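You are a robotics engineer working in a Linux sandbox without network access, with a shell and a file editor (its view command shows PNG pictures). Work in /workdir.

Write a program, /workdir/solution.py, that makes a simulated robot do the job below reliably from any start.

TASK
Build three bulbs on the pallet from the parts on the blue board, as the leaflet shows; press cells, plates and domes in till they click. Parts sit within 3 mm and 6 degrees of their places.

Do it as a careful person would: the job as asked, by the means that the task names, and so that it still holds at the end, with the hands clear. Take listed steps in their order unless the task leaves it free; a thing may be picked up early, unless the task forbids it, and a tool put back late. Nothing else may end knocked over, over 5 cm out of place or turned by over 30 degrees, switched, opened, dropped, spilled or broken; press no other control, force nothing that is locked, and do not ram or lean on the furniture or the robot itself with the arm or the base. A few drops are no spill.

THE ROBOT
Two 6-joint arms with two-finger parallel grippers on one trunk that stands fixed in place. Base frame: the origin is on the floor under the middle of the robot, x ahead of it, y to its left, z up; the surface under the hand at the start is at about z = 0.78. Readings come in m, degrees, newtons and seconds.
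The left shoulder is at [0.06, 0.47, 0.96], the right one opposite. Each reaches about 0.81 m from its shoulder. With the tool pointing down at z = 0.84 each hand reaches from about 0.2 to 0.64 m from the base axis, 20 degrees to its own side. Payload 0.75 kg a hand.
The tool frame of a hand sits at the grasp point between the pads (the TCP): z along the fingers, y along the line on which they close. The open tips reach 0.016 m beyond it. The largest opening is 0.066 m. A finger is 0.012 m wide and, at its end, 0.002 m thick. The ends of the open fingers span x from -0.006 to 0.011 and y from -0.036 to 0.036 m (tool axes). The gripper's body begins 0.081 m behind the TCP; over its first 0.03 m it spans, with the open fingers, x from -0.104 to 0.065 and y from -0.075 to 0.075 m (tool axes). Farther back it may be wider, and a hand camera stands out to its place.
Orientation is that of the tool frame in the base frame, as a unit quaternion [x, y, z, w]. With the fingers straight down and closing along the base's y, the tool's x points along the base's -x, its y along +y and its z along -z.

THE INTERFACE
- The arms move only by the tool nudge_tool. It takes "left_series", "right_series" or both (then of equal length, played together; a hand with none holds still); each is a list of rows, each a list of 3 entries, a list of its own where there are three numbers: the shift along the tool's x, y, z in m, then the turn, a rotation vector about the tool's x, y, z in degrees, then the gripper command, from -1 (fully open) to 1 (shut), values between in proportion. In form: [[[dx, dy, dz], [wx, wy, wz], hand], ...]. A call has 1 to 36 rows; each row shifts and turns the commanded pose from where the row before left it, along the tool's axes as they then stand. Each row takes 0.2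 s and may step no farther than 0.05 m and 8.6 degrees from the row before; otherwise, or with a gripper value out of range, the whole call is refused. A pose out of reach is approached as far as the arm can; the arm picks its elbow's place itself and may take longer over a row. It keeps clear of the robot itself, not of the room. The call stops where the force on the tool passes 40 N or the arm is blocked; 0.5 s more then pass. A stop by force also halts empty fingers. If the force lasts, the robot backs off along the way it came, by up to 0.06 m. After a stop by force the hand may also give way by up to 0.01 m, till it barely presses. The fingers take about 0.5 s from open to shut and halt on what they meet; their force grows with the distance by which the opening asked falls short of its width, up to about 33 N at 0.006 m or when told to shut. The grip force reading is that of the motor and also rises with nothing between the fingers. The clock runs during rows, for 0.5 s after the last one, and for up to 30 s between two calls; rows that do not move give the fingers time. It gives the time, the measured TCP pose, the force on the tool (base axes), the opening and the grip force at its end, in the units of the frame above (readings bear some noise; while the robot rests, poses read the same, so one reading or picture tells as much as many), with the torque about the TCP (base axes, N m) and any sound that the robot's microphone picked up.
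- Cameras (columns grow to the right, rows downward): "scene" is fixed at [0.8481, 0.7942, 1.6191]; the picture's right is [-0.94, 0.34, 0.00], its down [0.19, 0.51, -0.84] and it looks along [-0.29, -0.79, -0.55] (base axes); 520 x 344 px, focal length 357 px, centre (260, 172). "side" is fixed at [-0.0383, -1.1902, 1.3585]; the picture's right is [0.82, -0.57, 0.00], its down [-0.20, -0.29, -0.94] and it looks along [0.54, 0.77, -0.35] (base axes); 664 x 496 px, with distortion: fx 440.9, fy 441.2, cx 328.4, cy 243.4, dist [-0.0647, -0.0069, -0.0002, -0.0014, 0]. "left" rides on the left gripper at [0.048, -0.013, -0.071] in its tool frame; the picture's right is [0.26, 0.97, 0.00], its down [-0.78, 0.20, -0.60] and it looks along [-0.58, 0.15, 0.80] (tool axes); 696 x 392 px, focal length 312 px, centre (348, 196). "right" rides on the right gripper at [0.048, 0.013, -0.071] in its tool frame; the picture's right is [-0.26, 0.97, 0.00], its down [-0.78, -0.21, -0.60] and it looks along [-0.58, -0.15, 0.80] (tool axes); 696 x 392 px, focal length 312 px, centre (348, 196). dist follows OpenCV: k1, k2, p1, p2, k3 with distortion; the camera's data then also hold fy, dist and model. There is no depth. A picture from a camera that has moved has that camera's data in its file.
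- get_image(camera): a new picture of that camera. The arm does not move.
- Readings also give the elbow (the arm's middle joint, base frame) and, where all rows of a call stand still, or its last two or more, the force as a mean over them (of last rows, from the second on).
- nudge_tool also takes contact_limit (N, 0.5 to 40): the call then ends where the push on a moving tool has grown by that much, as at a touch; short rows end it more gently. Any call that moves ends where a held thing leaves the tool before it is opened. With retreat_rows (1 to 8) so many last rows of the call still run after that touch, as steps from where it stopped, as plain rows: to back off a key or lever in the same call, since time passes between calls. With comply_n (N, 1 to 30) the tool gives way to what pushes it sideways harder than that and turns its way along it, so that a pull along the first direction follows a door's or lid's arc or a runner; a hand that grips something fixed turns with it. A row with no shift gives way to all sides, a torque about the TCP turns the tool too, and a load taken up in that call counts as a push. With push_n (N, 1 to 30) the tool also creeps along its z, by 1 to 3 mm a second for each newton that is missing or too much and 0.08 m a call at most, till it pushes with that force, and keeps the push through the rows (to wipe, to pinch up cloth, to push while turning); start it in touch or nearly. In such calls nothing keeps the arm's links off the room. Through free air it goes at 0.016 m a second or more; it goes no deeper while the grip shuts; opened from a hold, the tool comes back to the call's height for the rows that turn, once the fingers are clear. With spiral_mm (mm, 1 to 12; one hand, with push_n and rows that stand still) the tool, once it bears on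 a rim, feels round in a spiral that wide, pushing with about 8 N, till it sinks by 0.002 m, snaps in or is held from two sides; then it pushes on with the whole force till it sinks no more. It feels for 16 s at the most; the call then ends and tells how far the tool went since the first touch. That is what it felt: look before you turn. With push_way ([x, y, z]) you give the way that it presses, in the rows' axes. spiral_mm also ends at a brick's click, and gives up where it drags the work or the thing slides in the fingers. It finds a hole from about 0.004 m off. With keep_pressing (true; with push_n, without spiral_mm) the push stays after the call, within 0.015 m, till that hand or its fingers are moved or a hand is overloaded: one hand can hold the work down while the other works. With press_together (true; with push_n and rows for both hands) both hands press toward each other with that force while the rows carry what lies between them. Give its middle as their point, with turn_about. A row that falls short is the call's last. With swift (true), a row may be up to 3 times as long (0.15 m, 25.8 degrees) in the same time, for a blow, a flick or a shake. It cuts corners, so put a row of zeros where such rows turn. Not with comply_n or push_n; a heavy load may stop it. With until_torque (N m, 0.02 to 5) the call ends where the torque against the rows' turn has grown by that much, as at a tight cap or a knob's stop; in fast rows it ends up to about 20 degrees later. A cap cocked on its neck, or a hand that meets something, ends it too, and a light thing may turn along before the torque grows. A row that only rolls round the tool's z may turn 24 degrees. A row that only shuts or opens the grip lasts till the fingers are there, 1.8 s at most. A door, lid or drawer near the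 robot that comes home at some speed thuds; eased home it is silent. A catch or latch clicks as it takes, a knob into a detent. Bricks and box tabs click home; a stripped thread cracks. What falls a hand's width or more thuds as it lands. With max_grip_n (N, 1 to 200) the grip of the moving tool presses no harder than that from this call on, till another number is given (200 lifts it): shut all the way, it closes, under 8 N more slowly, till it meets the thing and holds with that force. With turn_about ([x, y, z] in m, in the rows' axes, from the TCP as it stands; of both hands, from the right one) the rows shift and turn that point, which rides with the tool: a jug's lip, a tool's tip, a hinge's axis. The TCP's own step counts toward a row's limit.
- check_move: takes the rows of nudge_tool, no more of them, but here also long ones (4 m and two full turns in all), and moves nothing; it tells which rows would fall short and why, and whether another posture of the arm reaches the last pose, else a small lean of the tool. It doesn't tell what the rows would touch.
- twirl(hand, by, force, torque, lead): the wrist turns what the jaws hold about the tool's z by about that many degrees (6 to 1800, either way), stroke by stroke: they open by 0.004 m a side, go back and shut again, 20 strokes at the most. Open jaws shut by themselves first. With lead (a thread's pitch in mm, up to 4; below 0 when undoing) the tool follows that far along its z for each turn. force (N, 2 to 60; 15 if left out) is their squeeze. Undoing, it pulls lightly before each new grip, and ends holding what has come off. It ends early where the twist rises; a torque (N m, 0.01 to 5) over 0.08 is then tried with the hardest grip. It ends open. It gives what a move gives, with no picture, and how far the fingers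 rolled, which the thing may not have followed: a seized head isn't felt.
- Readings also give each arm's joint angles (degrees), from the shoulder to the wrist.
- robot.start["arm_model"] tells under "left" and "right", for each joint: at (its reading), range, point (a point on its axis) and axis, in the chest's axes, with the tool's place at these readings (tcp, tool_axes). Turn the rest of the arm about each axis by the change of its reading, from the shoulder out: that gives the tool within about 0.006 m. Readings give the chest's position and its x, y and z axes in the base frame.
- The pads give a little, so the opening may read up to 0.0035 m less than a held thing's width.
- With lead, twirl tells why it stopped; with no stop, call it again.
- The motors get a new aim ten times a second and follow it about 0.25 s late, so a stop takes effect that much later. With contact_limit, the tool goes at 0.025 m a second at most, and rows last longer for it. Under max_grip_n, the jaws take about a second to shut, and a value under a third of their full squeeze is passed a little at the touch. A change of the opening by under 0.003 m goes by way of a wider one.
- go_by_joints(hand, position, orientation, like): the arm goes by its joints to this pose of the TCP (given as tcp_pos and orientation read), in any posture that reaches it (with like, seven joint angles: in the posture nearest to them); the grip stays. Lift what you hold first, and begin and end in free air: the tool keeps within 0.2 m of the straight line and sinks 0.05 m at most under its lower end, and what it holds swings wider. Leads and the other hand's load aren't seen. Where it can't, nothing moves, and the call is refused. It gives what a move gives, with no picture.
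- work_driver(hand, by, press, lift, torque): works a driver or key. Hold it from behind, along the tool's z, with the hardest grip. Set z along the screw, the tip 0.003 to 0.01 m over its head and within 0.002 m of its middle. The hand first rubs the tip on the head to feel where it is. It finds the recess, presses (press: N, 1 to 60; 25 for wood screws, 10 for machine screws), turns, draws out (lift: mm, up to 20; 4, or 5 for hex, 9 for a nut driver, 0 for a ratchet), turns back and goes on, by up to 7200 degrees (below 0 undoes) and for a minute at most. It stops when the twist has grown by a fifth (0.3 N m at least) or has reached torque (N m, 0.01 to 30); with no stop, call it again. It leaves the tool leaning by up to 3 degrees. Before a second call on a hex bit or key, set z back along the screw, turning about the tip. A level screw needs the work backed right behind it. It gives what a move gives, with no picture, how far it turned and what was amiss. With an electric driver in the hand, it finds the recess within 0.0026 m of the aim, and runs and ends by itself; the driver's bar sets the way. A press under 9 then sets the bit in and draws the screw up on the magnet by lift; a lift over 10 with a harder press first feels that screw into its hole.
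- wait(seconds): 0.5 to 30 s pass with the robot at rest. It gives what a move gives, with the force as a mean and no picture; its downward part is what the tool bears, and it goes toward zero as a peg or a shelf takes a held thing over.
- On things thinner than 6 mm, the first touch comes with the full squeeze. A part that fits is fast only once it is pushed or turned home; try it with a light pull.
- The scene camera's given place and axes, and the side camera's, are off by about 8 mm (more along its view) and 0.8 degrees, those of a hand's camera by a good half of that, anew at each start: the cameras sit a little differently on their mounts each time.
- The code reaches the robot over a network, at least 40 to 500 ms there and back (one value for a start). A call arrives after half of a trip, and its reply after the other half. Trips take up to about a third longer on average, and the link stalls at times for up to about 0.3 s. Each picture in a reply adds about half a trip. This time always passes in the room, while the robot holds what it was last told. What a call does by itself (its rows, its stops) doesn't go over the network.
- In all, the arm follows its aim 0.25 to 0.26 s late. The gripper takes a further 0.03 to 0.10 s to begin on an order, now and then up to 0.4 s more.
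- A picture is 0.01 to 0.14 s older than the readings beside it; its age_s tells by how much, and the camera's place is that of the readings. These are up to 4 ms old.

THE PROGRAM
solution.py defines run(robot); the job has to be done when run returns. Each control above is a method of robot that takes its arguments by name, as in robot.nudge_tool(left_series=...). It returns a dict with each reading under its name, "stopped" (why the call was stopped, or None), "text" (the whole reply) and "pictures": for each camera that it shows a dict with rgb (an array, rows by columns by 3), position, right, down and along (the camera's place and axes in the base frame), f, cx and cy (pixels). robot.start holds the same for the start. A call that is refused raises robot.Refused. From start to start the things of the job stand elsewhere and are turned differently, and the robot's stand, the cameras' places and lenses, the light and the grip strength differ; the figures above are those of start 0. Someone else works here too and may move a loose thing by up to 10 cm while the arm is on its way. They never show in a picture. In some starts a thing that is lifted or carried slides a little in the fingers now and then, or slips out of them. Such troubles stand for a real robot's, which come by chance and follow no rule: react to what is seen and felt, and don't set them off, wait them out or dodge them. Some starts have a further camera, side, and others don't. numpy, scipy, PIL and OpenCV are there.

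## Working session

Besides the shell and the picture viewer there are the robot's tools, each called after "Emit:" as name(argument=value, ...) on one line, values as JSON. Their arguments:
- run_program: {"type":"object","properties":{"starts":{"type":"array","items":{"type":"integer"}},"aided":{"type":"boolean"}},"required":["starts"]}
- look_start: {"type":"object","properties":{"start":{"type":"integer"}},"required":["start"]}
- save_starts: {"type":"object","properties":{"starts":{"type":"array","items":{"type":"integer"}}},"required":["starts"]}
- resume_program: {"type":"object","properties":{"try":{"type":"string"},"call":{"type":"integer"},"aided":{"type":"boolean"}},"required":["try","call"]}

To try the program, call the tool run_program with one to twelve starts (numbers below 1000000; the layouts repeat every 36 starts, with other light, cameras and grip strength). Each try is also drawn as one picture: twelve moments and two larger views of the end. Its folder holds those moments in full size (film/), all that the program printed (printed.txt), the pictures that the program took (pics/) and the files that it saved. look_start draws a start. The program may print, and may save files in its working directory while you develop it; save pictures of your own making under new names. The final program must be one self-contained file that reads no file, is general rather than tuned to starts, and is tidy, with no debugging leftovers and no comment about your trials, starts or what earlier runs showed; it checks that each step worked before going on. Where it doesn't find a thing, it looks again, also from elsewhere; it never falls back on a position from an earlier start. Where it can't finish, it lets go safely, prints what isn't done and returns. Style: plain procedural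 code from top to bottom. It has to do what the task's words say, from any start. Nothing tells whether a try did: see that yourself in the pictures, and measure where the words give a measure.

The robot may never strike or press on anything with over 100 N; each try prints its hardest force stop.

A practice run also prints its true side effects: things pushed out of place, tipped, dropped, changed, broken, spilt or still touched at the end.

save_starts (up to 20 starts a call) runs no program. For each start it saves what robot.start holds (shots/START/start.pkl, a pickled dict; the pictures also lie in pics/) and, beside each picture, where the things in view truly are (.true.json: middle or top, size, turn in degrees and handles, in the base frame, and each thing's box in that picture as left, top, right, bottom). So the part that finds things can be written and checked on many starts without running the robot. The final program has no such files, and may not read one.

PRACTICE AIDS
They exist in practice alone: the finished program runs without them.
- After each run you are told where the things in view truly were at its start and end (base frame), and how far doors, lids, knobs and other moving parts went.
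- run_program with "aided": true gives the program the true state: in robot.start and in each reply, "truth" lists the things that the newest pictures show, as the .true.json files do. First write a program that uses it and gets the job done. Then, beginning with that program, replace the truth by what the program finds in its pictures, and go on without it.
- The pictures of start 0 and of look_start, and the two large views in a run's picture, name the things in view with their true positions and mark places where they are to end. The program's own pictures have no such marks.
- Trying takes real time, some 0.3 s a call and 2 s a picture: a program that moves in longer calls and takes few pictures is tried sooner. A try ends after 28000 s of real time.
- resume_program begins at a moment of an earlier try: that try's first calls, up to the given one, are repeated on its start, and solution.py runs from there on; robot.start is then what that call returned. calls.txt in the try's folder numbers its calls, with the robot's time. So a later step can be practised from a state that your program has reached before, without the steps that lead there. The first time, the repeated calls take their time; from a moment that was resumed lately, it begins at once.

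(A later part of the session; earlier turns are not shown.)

Emit:
run_program(starts=[145,146,148,149,150,170,171,173,175,177,178], aided=true)

```text
start 145: the program ran to its end; ended at 1269 s after 522 calls; force stops 0; side effects: none; picture: runs/035_start145/film.png
truly, at the start (base frame, m): white housing middle [0.437, 0.16, 0.824], turned -90.0 degrees; white housing middle [0.525, 0.233, 0.805], turned -48.0 degrees; white housing middle [0.331, 0.205, 0.824], turned 3.0 degrees; wired cell middle [0.353, 0.108, 0.825], turned -97.0 degrees; light plate middle [0.322, -0.07, 0.804], turned -167.0 degrees; opal dome middle [0.437, -0.26, 0.815], turned -90.0 degrees; wired cell middle [0.336, -0.005, 0.825], turned 19.0 degrees; light plate middle [0.32, -0.238, 0.801], turned 132.0 degrees; opal dome middle [0.42, -0.47, 0.8], turned -98.0 degrees; wired cell middle [0.244, 0.11, 0.817], turned 88.0 degrees; light plate middle [0.3, -0.336, 0.801], turned -95.0 degrees; opal dome middle [0.296, -0.435, 0.808], turned -70.0 degrees; bulb pallet middle [0.433, -0.05, 0.816], turned -90.0 degrees; blue kit board middle [0.375, -0.05, 0.796], turned -90.0 degrees; bulb leaflet middle [0.622, -0.061, 0.913], turned -90.0 degrees; empty housing middle [0.736, 0.348, 0.812], turned -35.0 degrees
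truly, at the end (base frame, m): white housing middle [0.379, 0.006, 0.818], turned -145.0 degrees; white housing middle [0.372, 0.494, 0.816], turned 93.0 degrees; white housing middle [0.433, 0.044, 0.849], turned -37.0 degrees; wired cell middle [0.353, 0.108, 0.825], turned -97.0 degrees; light plate middle [0.323, -0.069, 0.803], turned -167.0 degrees; opal dome middle [0.437, -0.26, 0.815], turned -90.0 degrees; wired cell middle [0.336, -0.005, 0.825], turned 19.0 degrees; light plate middle [0.32, -0.238, 0.801], turned 132.0 degrees; opal dome middle [0.42, -0.47, 0.8], turned -98.0 degrees; wired cell middle [0.244, 0.11, 0.817], turned 88.0 degrees; light plate middle [0.299, -0.336, 0.801], turned -95.0 degrees; opal dome middle [0.296, -0.435, 0.808], turned -70.0 degrees; battery middle [0.288, -0.68, 0.793], turned -4.0 degrees; driver board middle [0.362, -0.682, 0.786], turned to -0.0 degrees (shut 0.0, open 170.0); driver board middle [0.309, -0.7, 0.786], turned to -0.0 degrees (shut 0.0, open 170.0); battery middle [0.387, -0.704, 0.793], turned 174.0 degrees
truly, parts that move: driver board turns from 0 (shut) to 170 (open) degrees: -0 at the start, -0 to -0 on the way, -0 at the end; driver board turns from 0 (shut) to 170 (open) degrees: -0 at the start, -0 to -0 on the way, -0 at the end; driver board turns from 0 (shut) to 170 (open) degrees: -0 at the start, -0 to -0 on the way, -0 at the end; green press button slides from 0 (shut) to 5 (open) mm: -0 at the start, -0 to -0 on the way, -0 at the end; press ram slides from 0 (shut) to 105 (open) mm: 0 at the start, 0 to 0 on the way, 0 at the end; battery lead turns from 0 (shut) to 110 (open) degrees: -0 at the start, -0 to -0 on the way, 0 at the end
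Not done: bulb 2 has no housing clicked in; bulb 3 has no housing clicked in; bulb 1 has no cell clicked in; bulb 2 has no cell clicked in; bulb 3 has no cell clicked in; bulb 1 has no plate clicked in; bulb 2 has no plate clicked in; bulb 3 has no plate clicked in; bulb 1 has no dome clicked in; bulb 2 has no dome clicked in; bulb 3 has no dome clicked in
END h1 c0 p0 d0 calls 522 t 1269 cpu 177 MB 433

start 146: the program ran to its end; ended at 1008 s after 480 calls; force stops 0; side effects: none; picture: runs/035_start146/film.png
truly, at the start (base frame, m): white housing middle [0.437, 0.06, 0.824], turned -90.0 degrees; white housing middle [0.436, 0.272, 0.802], turned -11.0 degrees; white housing middle [0.32, 0.135, 0.824], turned -10.0 degrees; wired cell middle [0.266, 0.217, 0.825], turned 118.0 degrees; light plate middle [0.354, 0.035, 0.795], turned 179.0 degrees; opal dome middle [0.419, -0.572, 0.8], turned -124.0 degrees; wired cell middle [0.261, -0.062, 0.825], turned -160.0 degrees; light plate middle [0.305, -0.28, 0.804], turned -20.0 degrees; opal dome middle [0.409, -0.419, 0.813], turned 36.0 degrees; wired cell middle [0.424, 0.135, 0.825], turned 173.0 degrees; light plate middle [0.4, -0.327, 0.801], turned -92.0 degrees; opal dome middle [0.278, -0.525, 0.807], turned -152.0 degrees; blue kit board middle [0.375, -0.15, 0.796], turned -90.0 degrees; bulb pallet middle [0.433, -0.15, 0.816], turned -90.0 degrees; bulb leaflet middle [0.621, -0.118, 0.913], turned -90.0 degrees; empty housing middle [0.736, 0.248, 0.812], turned -35.0 degrees
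truly, at the end (base frame, m): white housing middle [0.432, -0.245, 0.849], turned -84.0 degrees; white housing middle [0.433, -0.056, 0.849], turned -135.0 degrees; white housing middle [0.432, -0.15, 0.849], turned -10.0 degrees; wired cell middle [0.433, -0.245, 0.84], turned 22.0 degrees; light plate middle [0.433, -0.056, 0.886], turned -160.0 degrees; opal dome middle [0.432, -0.245, 0.903], turned -73.0 degrees; wired cell middle [0.432, -0.152, 0.84], turned -110.0 degrees; light plate middle [0.432, -0.245, 0.886], turned -30.0 degrees; opal dome middle [0.432, -0.15, 0.903], turned 76.0 degrees; wired cell middle [0.432, -0.054, 0.84], turned 122.0 degrees; light plate middle [0.432, -0.15, 0.886], turned -143.0 degrees; opal dome middle [0.433, -0.056, 0.903], turned 38.0 degrees; green press button middle [0.646, -0.491, 0.857], slid to -0.0 (shut 0.0, open 0.005); battery middle [0.288, -0.78, 0.793], turned -4.0 degrees; driver board middle [0.362, -0.782, 0.786], turned to -0.0 degrees (shut 0.0, open 170.0); driver board middle [0.309, -0.8, 0.786], turned to -0.0 degrees (shut 0.0, open 170.0)
truly, parts that move: green press button slides from 0 (shut) to 5 (open) mm: -0 at the start, -0 to -0 on the way, -0 at the end; driver board turns from 0 (shut) to 170 (open) degrees: -0 at the start, -0 to -0 on the way, -0 at the end; press ram slides from 0 (shut) to 105 (open) mm: 0 at the start, 0 to 0 on the way, 0 at the end; driver board turns from 0 (shut) to 170 (open) degrees: -0 at the start, -0 to -0 on the way, -0 at the end; driver board turns from 0 (shut) to 170 (open) degrees: -0 at the start, -0 to -0 on the way, -0 at the end; battery lead turns from 0 (shut) to 110 (open) degrees: -0 at the start, -0 to -0 on the way, -0 at the end; battery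 lead turns from 0 (shut) to 110 (open) degrees: 0 at the start, 0 to 0 on the way, 0 at the end; battery lead turns from 0 (shut) to 110 (open) degrees: 0 at the start, 0 to 0 on the way, 0 at the end
All three bulbs are built.
END h3 c3 p3 d3 calls 480 t 1007 cpu 51 MB 413

start 148: the program ran to its end; ended at 1378 s after 647 calls; force stops 0; side effects: none; picture: runs/035_start148/film.png
truly, at the start (base frame, m): white housing middle [0.347, -0.046, 0.81], turned 130.0 degrees; white housing middle [0.458, 0.275, 0.802], turned 157.0 degrees; white housing middle [0.293, 0.195, 0.824], turned -35.0 degrees; wired cell middle [0.347, 0.085, 0.825], turned -115.0 degrees; light plate middle [0.271, -0.185, 0.801], turned -94.0 degrees; opal dome middle [0.437, -0.36, 0.815], turned -90.0 degrees; wired cell middle [0.527, -0.173, 0.813], turned 91.0 degrees; light plate middle [0.305, -0.28, 0.804], turned -20.0 degrees; opal dome middle [0.348, -0.378, 0.813], turned -59.0 degrees; wired cell middle [0.297, 0.084, 0.825], turned -138.0 degrees; light plate middle [0.363, -0.567, 0.787], turned -139.0 degrees; opal dome middle [0.53, -0.496, 0.8], turned -162.0 degrees; bulb pallet middle [0.433, -0.15, 0.816], turned -90.0 degrees; blue kit board middle [0.375, -0.15, 0.796], turned -90.0 degrees; bulb leaflet middle [0.625, -0.15, 0.913], turned -90.0 degrees; green press button middle [0.646, -0.491, 0.857], slid to -0.0 (shut 0.0, open 0.005)
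truly, at the end (base frame, m): white housing middle [0.432, -0.151, 0.849], turned 106.0 degrees; white housing middle [0.432, -0.245, 0.849], turned 145.0 degrees; white housing middle [0.433, -0.056, 0.849], turned -84.0 degrees; wired cell middle [0.432, -0.056, 0.84], turned -161.0 degrees; light plate middle [0.433, -0.056, 0.886], turned -119.0 degrees; opal dome middle [0.432, -0.151, 0.903], turned -100.0 degrees; wired cell middle [0.431, -0.151, 0.84], turned -158.0 degrees; light plate middle [0.432, -0.151, 0.886], turned -30.0 degrees; opal dome middle [0.433, -0.056, 0.903], turned -18.0 degrees; wired cell middle [0.432, -0.246, 0.84], turned -129.0 degrees; light plate middle [0.432, -0.245, 0.886], turned -88.0 degrees; opal dome middle [0.432, -0.245, 0.903], turned -132.0 degrees; green press button middle [0.646, -0.491, 0.857], slid to -0.0 (shut 0.0, open 0.005); blue kit board middle [0.375, -0.15, 0.796], turned -90.0 degrees; battery middle [0.288, -0.78, 0.793], turned -4.0 degrees; bulb pallet middle [0.433, -0.15, 0.816], turned -90.0 degrees
truly, parts that move: green press button slides from 0 (shut) to 5 (open) mm: -0 at the start, -0 to -0 on the way, -0 at the end; driver board turns from 0 (shut) to 170 (open) degrees: -0 at the start, -0 to -0 on the way, -0 at the end; driver board turns from 0 (shut) to 170 (open) degrees: -0 at the start, -0 to -0 on the way, -0 at the end; driver board turns from 0 (shut) to 170 (open) degrees: -0 at the start, -0 to -0 on the way, -0 at the end; press ram slides from 0 (shut) to 105 (open) mm: 0 at the start, 0 to 0 on the way, 0 at the end; driver board turns from 0 (shut) to 170 (open) degrees: -0 at the start, -0 to -0 on the way, -0 at the end; battery lead turns from 0 (shut) to 110 (open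) degrees: -0 at the start, -0 to -0 on the way, -0 at the end
All three bulbs are built.
END h3 c3 p3 d3 calls 647 t 1378 cpu 102 MB 389

start 149: the program ran to its end; ended at 939 s after 509 calls; force stops 0; side effects: none; picture: runs/035_start149/film.png
truly, at the start (base frame, m): white housing middle [0.466, 0.105, 0.824], turned 92.0 degrees; white housing middle [0.53, 0.295, 0.802], turned 100.0 degrees; white housing middle [0.364, 0.316, 0.803], turned 8.0 degrees; wired cell middle [0.345, 0.007, 0.825], turned -145.0 degrees; light plate middle [0.277, -0.135, 0.802], turned 39.0 degrees; opal dome middle [0.507, -0.483, 0.804], turned 51.0 degrees; wired cell middle [0.35, 0.099, 0.825], turned -153.0 degrees; light plate middle [0.352, -0.303, 0.795], turned 36.0 degrees; opal dome middle [0.321, -0.514, 0.802], turned -10.0 degrees; wired cell middle [0.245, -0.022, 0.817], turned 19.0 degrees; light plate middle [0.449, -0.309, 0.805], turned 48.0 degrees; opal dome middle [0.32, -0.428, 0.815], turned -90.0 degrees; blue kit board middle [0.375, -0.1, 0.796], turned -90.0 degrees; bulb pallet middle [0.433, -0.1, 0.816], turned -90.0 degrees; bulb leaflet middle [0.619, -0.049, 0.913], turned -92.0 degrees
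truly, at the end (base frame, m): white housing middle [0.433, -0.006, 0.849], turned 115.0 degrees; white housing middle [0.433, -0.1, 0.849], turned 35.0 degrees; white housing middle [0.432, -0.195, 0.849], turned -91.0 degrees; wired cell middle [0.433, -0.102, 0.84], turned -104.0 degrees; light plate middle [0.433, -0.006, 0.886], turned -93.0 degrees; opal dome middle [0.433, -0.006, 0.903], turned 153.0 degrees; wired cell middle [0.432, -0.005, 0.84], turned 138.0 degrees; light plate middle [0.432, -0.195, 0.886], turned 66.0 degrees; opal dome middle [0.433, -0.1, 0.903], turned 119.0 degrees; light plate middle [0.433, -0.1, 0.886], turned 59.0 degrees; opal dome middle [0.432, -0.195, 0.903], turned -60.0 degrees; battery middle [0.288, -0.73, 0.793], turned -4.0 degrees; driver board middle [0.362, -0.732, 0.786], turned to -0.0 degrees (shut 0.0, open 170.0); driver board middle [0.309, -0.75, 0.786], turned to -0.0 degrees (shut 0.0, open 170.0); battery middle [0.387, -0.754, 0.793], turned 174.0 degrees; battery middle [0.451, -0.731, 0.793], turned 3.0 degrees
truly, parts that move: driver board turns from 0 (shut) to 170 (open) degrees: -0 at the start, -0 to -0 on the way, -0 at the end; driver board turns from 0 (shut) to 170 (open) degrees: -0 at the start, -0 to -0 on the way, -0 at the end; driver board turns from 0 (shut) to 170 (open) degrees: -0 at the start, -0 to -0 on the way, -0 at the end; green press button slides from 0 (shut) to 5 (open) mm: -0 at the start, -0 to -0 on the way, -0 at the end; press ram slides from 0 (shut) to 105 (open) mm: 0 at the start, 0 to 0 on the way, 0 at the end; battery lead turns from 0 (shut) to 110 (open) degrees: 0 at the start, 0 to 0 on the way, 0 at the end; battery lead turns from 0 (shut) to 110 (open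) degrees: -0 at the start, -0 to -0 on the way, -0 at the end; battery lead turns from 0 (shut) to 110 (open) degrees: 0 at the start, 0 to 0 on the way, 0 at the end
All three bulbs are built.
END h3 c3 p3 d3 calls 509 t 938 cpu 66 MB 448

start 150: the program ran to its end; ended at 925 s after 469 calls; force stops 0; side effects: none; picture: runs/035_start150/film.png
truly, at the start (base frame, m): white housing middle [0.467, 0.035, 0.824], turned 173.0 degrees; white housing middle [0.509, 0.229, 0.816], turned 135.0 degrees; white housing middle [0.29, 0.117, 0.824], turned 114.0 degrees; wired cell middle [0.349, 0.24, 0.817], turned -109.0 degrees; light plate middle [0.281, -0.16, 0.801], turned 76.0 degrees; opal dome middle [0.37, -0.37, 0.808], turned -80.0 degrees; wired cell middle [0.548, 0.097, 0.79], turned -24.0 degrees; light plate middle [0.305, -0.28, 0.804], turned -20.0 degrees; opal dome middle [0.358, -0.548, 0.805], turned -177.0 degrees; wired cell middle [0.369, 0.134, 0.825], turned 121.0 degrees; light plate middle [0.516, -0.427, 0.792], turned 93.0 degrees; opal dome middle [0.265, -0.393, 0.812], turned 1.0 degrees; bulb pallet middle [0.433, -0.15, 0.816], turned -90.0 degrees; blue kit board middle [0.375, -0.15, 0.796], turned -90.0 degrees; bulb leaflet middle [0.625, -0.151, 0.913], turned -90.0 degrees
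truly, at the end (base frame, m): white housing middle [0.432, -0.245, 0.849], turned 4.0 degrees; white housing middle [0.433, -0.056, 0.849], turned 142.0 degrees; white housing middle [0.432, -0.15, 0.849], turned 113.0 degrees; wired cell middle [0.432, -0.055, 0.84], turned 121.0 degrees; light plate middle [0.432, -0.15, 0.886], turned -5.0 degrees; opal dome middle [0.432, -0.15, 0.903], turned -60.0 degrees; wired cell middle [0.433, -0.149, 0.84], turned 51.0 degrees; light plate middle [0.432, -0.245, 0.886], turned -17.0 degrees; opal dome middle [0.433, -0.056, 0.903], turned -56.0 degrees; wired cell middle [0.433, -0.244, 0.84], turned 49.0 degrees; light plate middle [0.433, -0.056, 0.886], turned 144.0 degrees; opal dome middle [0.432, -0.245, 0.903], turned 11.0 degrees; battery middle [0.288, -0.78, 0.793], turned -4.0 degrees; driver board middle [0.362, -0.782, 0.786], turned to -0.0 degrees (shut 0.0, open 170.0); green press button middle [0.646, -0.491, 0.857], slid to -0.0 (shut 0.0, open 0.005); driver board middle [0.309, -0.8, 0.786], turned to -0.0 degrees (shut 0.0, open 170.0)
truly, parts that move: green press button slides from 0 (shut) to 5 (open) mm: -0 at the start, -0 to -0 on the way, -0 at the end; driver board turns from 0 (shut) to 170 (open) degrees: -0 at the start, -0 to -0 on the way, -0 at the end; press ram slides from 0 (shut) to 105 (open) mm: 0 at the start, 0 to 0 on the way, 0 at the end; driver board turns from 0 (shut) to 170 (open) degrees: -0 at the start, -0 to -0 on the way, -0 at the end; driver board turns from 0 (shut) to 170 (open) degrees: -0 at the start, -0 to -0 on the way, -0 at the end; battery lead turns from 0 (shut) to 110 (open) degrees: -0 at the start, -0 to -0 on the way, -0 at the end
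All three bulbs are built.
END h3 c3 p3 d3 calls 469 t 925 cpu 51 MB 409

start 170: the program ran to its end; ended at 1103 s after 493 calls; force stops 0; side effects: none; picture: runs/035_start170/film.png
truly, at the start (base frame, m): white housing middle [0.473, 0.033, 0.824], turned -179.0 degrees; white housing middle [0.498, 0.198, 0.808], turned -59.0 degrees; white housing middle [0.322, 0.106, 0.824], turned 176.0 degrees; wired cell middle [0.315, 0.286, 0.791], turned 9.0 degrees; light plate middle [0.27, -0.254, 0.8], turned 115.0 degrees; opal dome middle [0.536, -0.485, 0.8], turned -105.0 degrees; wired cell middle [0.274, 0.032, 0.825], turned -6.0 degrees; light plate middle [0.414, -0.375, 0.805], turned 160.0 degrees; opal dome middle [0.437, -0.472, 0.815], turned -90.0 degrees; wired cell middle [0.26, -0.07, 0.825], turned 110.0 degrees; light plate middle [0.328, -0.372, 0.804], turned 98.0 degrees; opal dome middle [0.366, -0.574, 0.8], turned 52.0 degrees; bulb pallet middle [0.433, -0.15, 0.816], turned -90.0 degrees; blue kit board middle [0.375, -0.15, 0.796], turned -90.0 degrees; bulb leaflet middle [0.625, -0.15, 0.913], turned -90.0 degrees
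truly, at the end (base frame, m): white housing middle [0.432, -0.245, 0.849], turned 112.0 degrees; white housing middle [0.433, -0.055, 0.849], turned -60.0 degrees; white housing middle [0.433, -0.149, 0.849], turned 176.0 degrees; wired cell middle [0.432, -0.056, 0.84], turned -131.0 degrees; light plate middle [0.433, -0.149, 0.886], turned 137.0 degrees; opal dome middle [0.433, -0.055, 0.903], turned -74.0 degrees; wired cell middle [0.433, -0.148, 0.84], turned 55.0 degrees; light plate middle [0.432, -0.245, 0.886], turned 152.0 degrees; opal dome middle [0.432, -0.245, 0.903], turned -60.0 degrees; wired cell middle [0.433, -0.244, 0.84], turned 50.0 degrees; light plate middle [0.433, -0.055, 0.886], turned 108.0 degrees; opal dome middle [0.433, -0.149, 0.903], turned 112.0 degrees; battery middle [0.288, -0.78, 0.793], turned -4.0 degrees; driver board middle [0.362, -0.782, 0.786], turned to -0.0 degrees (shut 0.0, open 170.0); green press button middle [0.646, -0.491, 0.857], slid to -0.0 (shut 0.0, open 0.005); driver board middle [0.309, -0.8, 0.786], turned to -0.0 degrees (shut 0.0, open 170.0)
truly, parts that move: green press button slides from 0 (shut) to 5 (open) mm: -0 at the start, -0 to -0 on the way, -0 at the end; driver board turns from 0 (shut) to 170 (open) degrees: -0 at the start, -0 to -0 on the way, -0 at the end; press ram slides from 0 (shut) to 105 (open) mm: 0 at the start, 0 to 0 on the way, 0 at the end; driver board turns from 0 (shut) to 170 (open) degrees: -0 at the start, -0 to -0 on the way, -0 at the end; driver board turns from 0 (shut) to 170 (open) degrees: -0 at the start, -0 to -0 on the way, -0 at the end; battery lead turns from 0 (shut) to 110 (open) degrees: 0 at the start, 0 to 0 on the way, 0 at the end
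All three bulbs are built.
END h3 c3 p3 d3 calls 493 t 1103 cpu 54 MB 440

start 171: the program ran to its end; ended at 935 s after 510 calls; force stops 0; side effects: none; picture: runs/035_start171/film.png
truly, at the start (base frame, m): white housing middle [0.576, 0.044, 0.824], turned -93.0 degrees; white housing middle [0.45, 0.269, 0.803], turned 59.0 degrees; white housing middle [0.374, 0.201, 0.824], turned 89.0 degrees; wired cell middle [0.343, -0.056, 0.817], turned 127.0 degrees; light plate middle [0.405, -0.185, 0.804], turned -90.0 degrees; opal dome middle [0.537, -0.36, 0.815], turned -90.0 degrees; wired cell middle [0.567, 0.143, 0.825], turned 47.0 degrees; light plate middle [0.438, -0.301, 0.801], turned 89.0 degrees; opal dome middle [0.585, -0.531, 0.805], turned -159.0 degrees; wired cell middle [0.624, -0.104, 0.813], turned -178.0 degrees; light plate middle [0.472, -0.568, 0.787], turned -30.0 degrees; opal dome middle [0.476, -0.449, 0.812], turned 111.0 degrees; blue kit board middle [0.475, -0.15, 0.796], turned -90.0 degrees; bulb pallet middle [0.533, -0.15, 0.816], turned -90.0 degrees; bulb leaflet middle [0.725, -0.15, 0.913], turned -90.0 degrees
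truly, at the end (base frame, m): white housing middle [0.532, -0.15, 0.849], turned -106.0 degrees; white housing middle [0.532, -0.055, 0.849], turned -38.0 degrees; white housing middle [0.532, -0.245, 0.849], turned 69.0 degrees; wired cell middle [0.533, -0.244, 0.84], turned 62.0 degrees; light plate middle [0.532, -0.245, 0.886], turned -78.0 degrees; opal dome middle [0.532, -0.245, 0.903], turned -90.0 degrees; wired cell middle [0.534, -0.055, 0.84], turned 10.0 degrees; light plate middle [0.532, -0.055, 0.886], turned 147.0 degrees; opal dome middle [0.532, -0.055, 0.903], turned -78.0 degrees; wired cell middle [0.533, -0.149, 0.84], turned 54.0 degrees; light plate middle [0.532, -0.15, 0.886], turned 47.0 degrees; opal dome middle [0.532, -0.15, 0.903], turned 131.0 degrees; battery middle [0.388, -0.781, 0.793], turned -4.0 degrees
truly, parts that move: green press button slides from 0 (shut) to 5 (open) mm: -0 at the start, -0 to -0 on the way, -0 at the end; press ram slides from 0 (shut) to 105 (open) mm: 0 at the start, 0 to 0 on the way, 0 at the end; battery lead turns from 0 (shut) to 110 (open) degrees: -0 at the start, -0 to -0 on the way, 0 at the end; driver board turns from 0 (shut) to 170 (open) degrees: -0 at the start, -0 to -0 on the way, -0 at the end; driver board turns from 0 (shut) to 170 (open) degrees: -0 at the start, -0 to -0 on the way, -0 at the end; driver board turns from 0 (shut) to 170 (open) degrees: -0 at the start, -0 to -0 on the way, -0 at the end
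All three bulbs are built.
END h3 c3 p3 d3 calls 510 t 935 cpu 53 MB 401

start 173: the program ran to its end; ended at 890 s after 489 calls; force stops 0; side effects: none; picture: runs/035_start173/film.png
truly, at the start (base frame, m): white housing middle [0.564, 0.058, 0.824], turned -74.0 degrees; white housing middle [0.656, 0.2, 0.816], turned -63.0 degrees; white housing middle [0.418, 0.069, 0.824], turned -12.0 degrees; wired cell middle [0.506, 0.274, 0.792], turned 89.0 degrees; light plate middle [0.405, -0.185, 0.804], turned -90.0 degrees; opal dome middle [0.537, -0.36, 0.815], turned -90.0 degrees; wired cell middle [0.406, 0.216, 0.825], turned -82.0 degrees; light plate middle [0.394, -0.267, 0.804], turned -100.0 degrees; opal dome middle [0.609, -0.488, 0.806], turned 12.0 degrees; wired cell middle [0.388, -0.016, 0.825], turned -152.0 degrees; light plate middle [0.419, -0.358, 0.804], turned -135.0 degrees; opal dome middle [0.374, -0.525, 0.807], turned -176.0 degrees; blue kit board middle [0.475, -0.15, 0.796], turned -90.0 degrees; bulb pallet middle [0.533, -0.15, 0.816], turned -90.0 degrees
truly, at the end (base frame, m): white housing middle [0.533, -0.055, 0.849], turned -96.0 degrees; white housing middle [0.533, -0.245, 0.849], turned -119.0 degrees; white housing middle [0.533, -0.151, 0.849], turned -38.0 degrees; wired cell middle [0.534, -0.152, 0.84], turned -59.0 degrees; light plate middle [0.533, -0.245, 0.886], turned -109.0 degrees; opal dome middle [0.533, -0.151, 0.903], turned -90.0 degrees; wired cell middle [0.534, -0.057, 0.84], turned -86.0 degrees; light plate middle [0.533, -0.151, 0.886], turned -139.0 degrees; opal dome middle [0.533, -0.055, 0.903], turned 54.0 degrees; wired cell middle [0.532, -0.246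, 0.84], turned -131.0 degrees; light plate middle [0.533, -0.055, 0.886], turned -96.0 degrees; opal dome middle [0.533, -0.245, 0.903], turned -35.0 degrees; battery middle [0.388, -0.781, 0.793], turned -4.0 degrees
truly, parts that move: green press button slides from 0 (shut) to 5 (open) mm: -0 at the start, -0 to -0 on the way, -0 at the end; press ram slides from 0 (shut) to 105 (open) mm: 0 at the start, 0 to 0 on the way, 0 at the end; driver board turns from 0 (shut) to 170 (open) degrees: -0 at the start, -0 to -0 on the way, -0 at the end; driver board turns from 0 (shut) to 170 (open) degrees: -0 at the start, -0 to -0 on the way, -0 at the end; driver board turns from 0 (shut) to 170 (open) degrees: -0 at the start, -0 to -0 on the way, -0 at the end; battery lead turns from 0 (shut) to 110 (open) degrees: -0 at the start, -0 to -0 on the way, 0 at the end
All three bulbs are built.
END h3 c3 p3 d3 calls 489 t 890 cpu 50 MB 408

start 175: the program ran to its end; ended at 1229 s after 645 calls; force stops 0; side effects: none; picture: runs/035_start175/film.png
truly, at the start (base frame, m): white housing middle [0.375, 0.271, 0.802], turned -9.0 degrees; white housing middle [0.516, 0.058, 0.824], turned 55.0 degrees; white housing middle [0.376, 0.095, 0.824], turned -35.0 degrees; wired cell middle [0.292, 0.086, 0.817], turned -140.0 degrees; light plate middle [0.394, -0.188, 0.801], turned 4.0 degrees; opal dome middle [0.487, -0.36, 0.815], turned -90.0 degrees; wired cell middle [0.292, -0.294, 0.817], turned 96.0 degrees; light plate middle [0.355, -0.28, 0.804], turned -20.0 degrees; opal dome middle [0.479, -0.556, 0.804], turned -42.0 degrees; wired cell middle [0.294, -0.154, 0.817], turned -29.0 degrees; light plate middle [0.355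, -0.375, 0.804], turned 50.0 degrees; opal dome middle [0.578, -0.486, 0.802], turned 177.0 degrees; blue kit board middle [0.425, -0.15, 0.796], turned -90.0 degrees; bulb pallet middle [0.483, -0.15, 0.816], turned -90.0 degrees; bulb leaflet middle [0.675, -0.15, 0.913], turned -90.0 degrees
truly, at the end (base frame, m): white housing middle [0.483, -0.246, 0.849], turned -143.0 degrees; white housing middle [0.483, -0.055, 0.849], turned 68.0 degrees; white housing middle [0.483, -0.151, 0.849], turned -38.0 degrees; wired cell middle [0.482, -0.056, 0.84], turned -141.0 degrees; light plate middle [0.483, -0.055, 0.886], turned 45.0 degrees; opal dome middle [0.483, -0.151, 0.903], turned -79.0 degrees; wired cell middle [0.484, -0.245, 0.84], turned 45.0 degrees; light plate middle [0.483, -0.151, 0.886], turned -60.0 degrees; opal dome middle [0.483, -0.246, 0.903], turned 61.0 degrees; wired cell middle [0.483, -0.152, 0.84], turned -93.0 degrees; light plate middle [0.483, -0.246, 0.886], turned 60.0 degrees; opal dome middle [0.483, -0.055, 0.903], turned -171.0 degrees; battery middle [0.338, -0.78, 0.793], turned -4.0 degrees; blue kit board middle [0.425, -0.15, 0.796], turned -90.0 degrees
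truly, parts that move: driver board turns from 0 (shut) to 170 (open) degrees: -0 at the start, -0 to -0 on the way, -0 at the end; driver board turns from 0 (shut) to 170 (open) degrees: -0 at the start, -0 to -0 on the way, -0 at the end; driver board turns from 0 (shut) to 170 (open) degrees: -0 at the start, -0 to -0 on the way, -0 at the end; green press button slides from 0 (shut) to 5 (open) mm: -0 at the start, -0 to -0 on the way, -0 at the end; press ram slides from 0 (shut) to 105 (open) mm: 0 at the start, 0 to 0 on the way, 0 at the end; battery lead turns from 0 (shut) to 110 (open) degrees: 0 at the start, 0 to 0 on the way, 0 at the end; battery lead turns from 0 (shut) to 110 (open) degrees: -0 at the start, -0 to -0 on the way, -0 at the end; battery lead turns from 0 (shut) to 110 (open) degrees: 0 at the start, 0 to 0 on the way, 0 at the end
All three bulbs are built.
END h3 c3 p3 d3 calls 645 t 1229 cpu 53 MB 435

start 177: the program ran to its end; ended at 796 s after 404 calls; force stops 0; side effects: none; picture: runs/035_start177/film.png
truly, at the start (base frame, m): white housing middle [0.537, -0.04, 0.824], turned -90.0 degrees; white housing middle [0.585, 0.097, 0.824], turned -82.0 degrees; white housing middle [0.418, -0.003, 0.824], turned -26.0 degrees; wired cell middle [0.447, -0.353, 0.825], turned 165.0 degrees; light plate middle [0.405, -0.285, 0.804], turned -90.0 degrees; opal dome middle [0.625, -0.507, 0.804], turned 89.0 degrees; wired cell middle [0.331, -0.263, 0.817], turned 175.0 degrees; light plate middle [0.368, -0.374, 0.8], turned -12.0 degrees; opal dome middle [0.578, -0.633, 0.805], turned 141.0 degrees; wired cell middle [0.44, 0.093, 0.825], turned 70.0 degrees; light plate middle [0.405, -0.475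, 0.804], turned 50.0 degrees; opal dome middle [0.433, -0.644, 0.806], turned 27.0 degrees; blue kit board middle [0.475, -0.25, 0.796], turned -90.0 degrees; bulb pallet middle [0.533, -0.25, 0.816], turned -90.0 degrees
truly, at the end (base frame, m): white housing middle [0.532, -0.156, 0.849], turned -91.0 degrees; white housing middle [0.532, -0.345, 0.849], turned -131.0 degrees; white housing middle [0.532, -0.25, 0.849], turned -55.0 degrees; wired cell middle [0.532, -0.251, 0.84], turned -116.0 degrees; light plate middle [0.532, -0.156, 0.886], turned -50.0 degrees; opal dome middle [0.532, -0.156, 0.903], turned 119.0 degrees; wired cell middle [0.531, -0.345, 0.84], turned -172.0 degrees; light plate middle [0.532, -0.25, 0.886], turned 127.0 degrees; opal dome middle [0.532, -0.25, 0.903], turned -160.0 degrees; wired cell middle [0.533, -0.155, 0.84], turned 52.0 degrees; light plate middle [0.532, -0.345, 0.886], turned 71.0 degrees; opal dome middle [0.532, -0.345, 0.903], turned 98.0 degrees; blue kit board middle [0.475, -0.25, 0.796], turned -90.0 degrees; bulb pallet middle [0.533, -0.25, 0.816], turned -90.0 degrees
truly, parts that move: green press button slides from 0 (shut) to 5 (open) mm: -0 at the start, -0 to -0 on the way, -0 at the end; press ram slides from 0 (shut) to 105 (open) mm: 0 at the start, 0 to 0 on the way, 0 at the end; battery lead turns from 0 (shut) to 110 (open) degrees: -0 at the start, -0 to -0 on the way, -0 at the end; driver board turns from 0 (shut) to 170 (open) degrees: -0 at the start, -0 to -0 on the way, -0 at the end; driver board turns from 0 (shut) to 170 (open) degrees: -0 at the start, -0 to -0 on the way, -0 at the end; battery lead turns from 0 (shut) to 110 (open) degrees: -0 at the start, -0 to -0 on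 the way, -0 at the end; battery lead turns from 0 (shut) to 110 (open) degrees: 0 at the start, 0 to 0 on the way, 0 at the end; driver board turns from 0 (shut) to 170 (open) degrees: -0 at the start, -0 to -0 on the way, -0 at the end
All three bulbs are built.
END h3 c3 p3 d3 calls 404 t 796 cpu 39 MB 424

start 178: the program ran to its end; ended at 1119 s after 486 calls; force stops 0; side effects: none; picture: runs/035_start178/film.png
truly, at the start (base frame, m): white housing middle [0.349, 0.162, 0.824], turned 23.0 degrees; white housing middle [0.553, 0.336, 0.803], turned 71.0 degrees; white housing middle [0.287, 0.327, 0.824], turned -49.0 degrees; wired cell middle [0.545, 0.241, 0.817], turned 115.0 degrees; light plate middle [0.293, -0.061, 0.803], turned 132.0 degrees; opal dome middle [0.259, -0.291, 0.81], turned -37.0 degrees; wired cell middle [0.232, 0.019, 0.817], turned -97.0 degrees; light plate middle [0.292, -0.173, 0.804], turned -19.0 degrees; opal dome middle [0.525, -0.389, 0.804], turned -122.0 degrees; wired cell middle [0.366, -0.293, 0.825], turned -179.0 degrees; light plate middle [0.422, -0.467, 0.787], turned 93.0 degrees; opal dome middle [0.297, -0.473, 0.8], turned 150.0 degrees; blue kit board middle [0.375, -0.05, 0.796], turned -90.0 degrees; bulb pallet middle [0.433, -0.05, 0.816], turned -90.0 degrees; bulb leaflet middle [0.609, -0.054, 0.913], turned -90.0 degrees
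truly, at the end (base frame, m): white housing middle [0.432, -0.051, 0.849], turned 67.0 degrees; white housing middle [0.433, -0.145, 0.849], turned 25.0 degrees; white housing middle [0.434, 0.045, 0.849], turned -110.0 degrees; wired cell middle [0.433, 0.046, 0.84], turned 120.0 degrees; light plate middle [0.434, 0.045, 0.886], turned 111.0 degrees; opal dome middle [0.432, -0.051, 0.903], turned 144.0 degrees; wired cell middle [0.431, -0.052, 0.84], turned -136.0 degrees; light plate middle [0.432, -0.051, 0.886], turned -58.0 degrees; opal dome middle [0.434, 0.045, 0.903], turned -52.0 degrees; wired cell middle [0.434, -0.146, 0.84], turned -49.0 degrees; light plate middle [0.433, -0.145, 0.886], turned 72.0 degrees; opal dome middle [0.433, -0.145, 0.903], turned -171.0 degrees; battery middle [0.288, -0.68, 0.793], turned -4.0 degrees; driver board middle [0.362, -0.682, 0.786], turned to -0.0 degrees (shut 0.0, open 170.0); driver board middle [0.309, -0.7, 0.786], turned to -0.0 degrees (shut 0.0, open 170.0); battery middle [0.387, -0.704, 0.793], turned 174.0 degrees
truly, parts that move: driver board turns from 0 (shut) to 170 (open) degrees: -0 at the start, -0 to -0 on the way, -0 at the end; driver board turns from 0 (shut) to 170 (open) degrees: -0 at the start, -0 to -0 on the way, -0 at the end; driver board turns from 0 (shut) to 170 (open) degrees: -0 at the start, -0 to -0 on the way, -0 at the end; green press button slides from 0 (shut) to 5 (open) mm: -0 at the start, -0 to -0 on the way, -0 at the end; press ram slides from 0 (shut) to 105 (open) mm: 0 at the start, 0 to 0 on the way, 0 at the end; battery lead turns from 0 (shut) to 110 (open) degrees: 0 at the start, 0 to 0 on the way, -0 at the end
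All three bulbs are built.
END h3 c3 p3 d3 calls 486 t 1118 cpu 46 MB 435
```

```bash
cd /workdir; ls; wc -l src/*.py; cat lg
```

```text
__pycache__
bench.py
build.sh
cellcal.py
core.py
data.py
dbg.py
det.py
dev.py
dfit.py
exp.py
exp2.py
fake.py
fing.py
fing2.py
fits.pkl
fx.npy
fx2.npy
geo.py
kin.pkl
kin.py
kin2.py
lg
lm.py
lm2.pkl
lm2.py
lmx.npy
mont.py
off.py
pics
pl.py
plot.py
rect.py
runs
shots
solution.py
src
start0
t.py
t1.py
tab.py
v
  367 src/1_base.py
  309 src/2_cam.py
  371 src/3_parts.py
  267 src/4_plan.py
  233 src/5_go.py
  250 src/6_do.py
   87 src/7_run.py
 1884 total
#!/bin/bash
# lg RUN_start [from [to]] : short log between call numbers
awk -v a=${2:-0} -v b=${3:-9999} '/^STEP/{n=$3} n>=a&&n<=b' /workdir/runs/$1/log.txt | grep -vE "${X:-look pic|trace}" | cut -c1-${W:-190}
```

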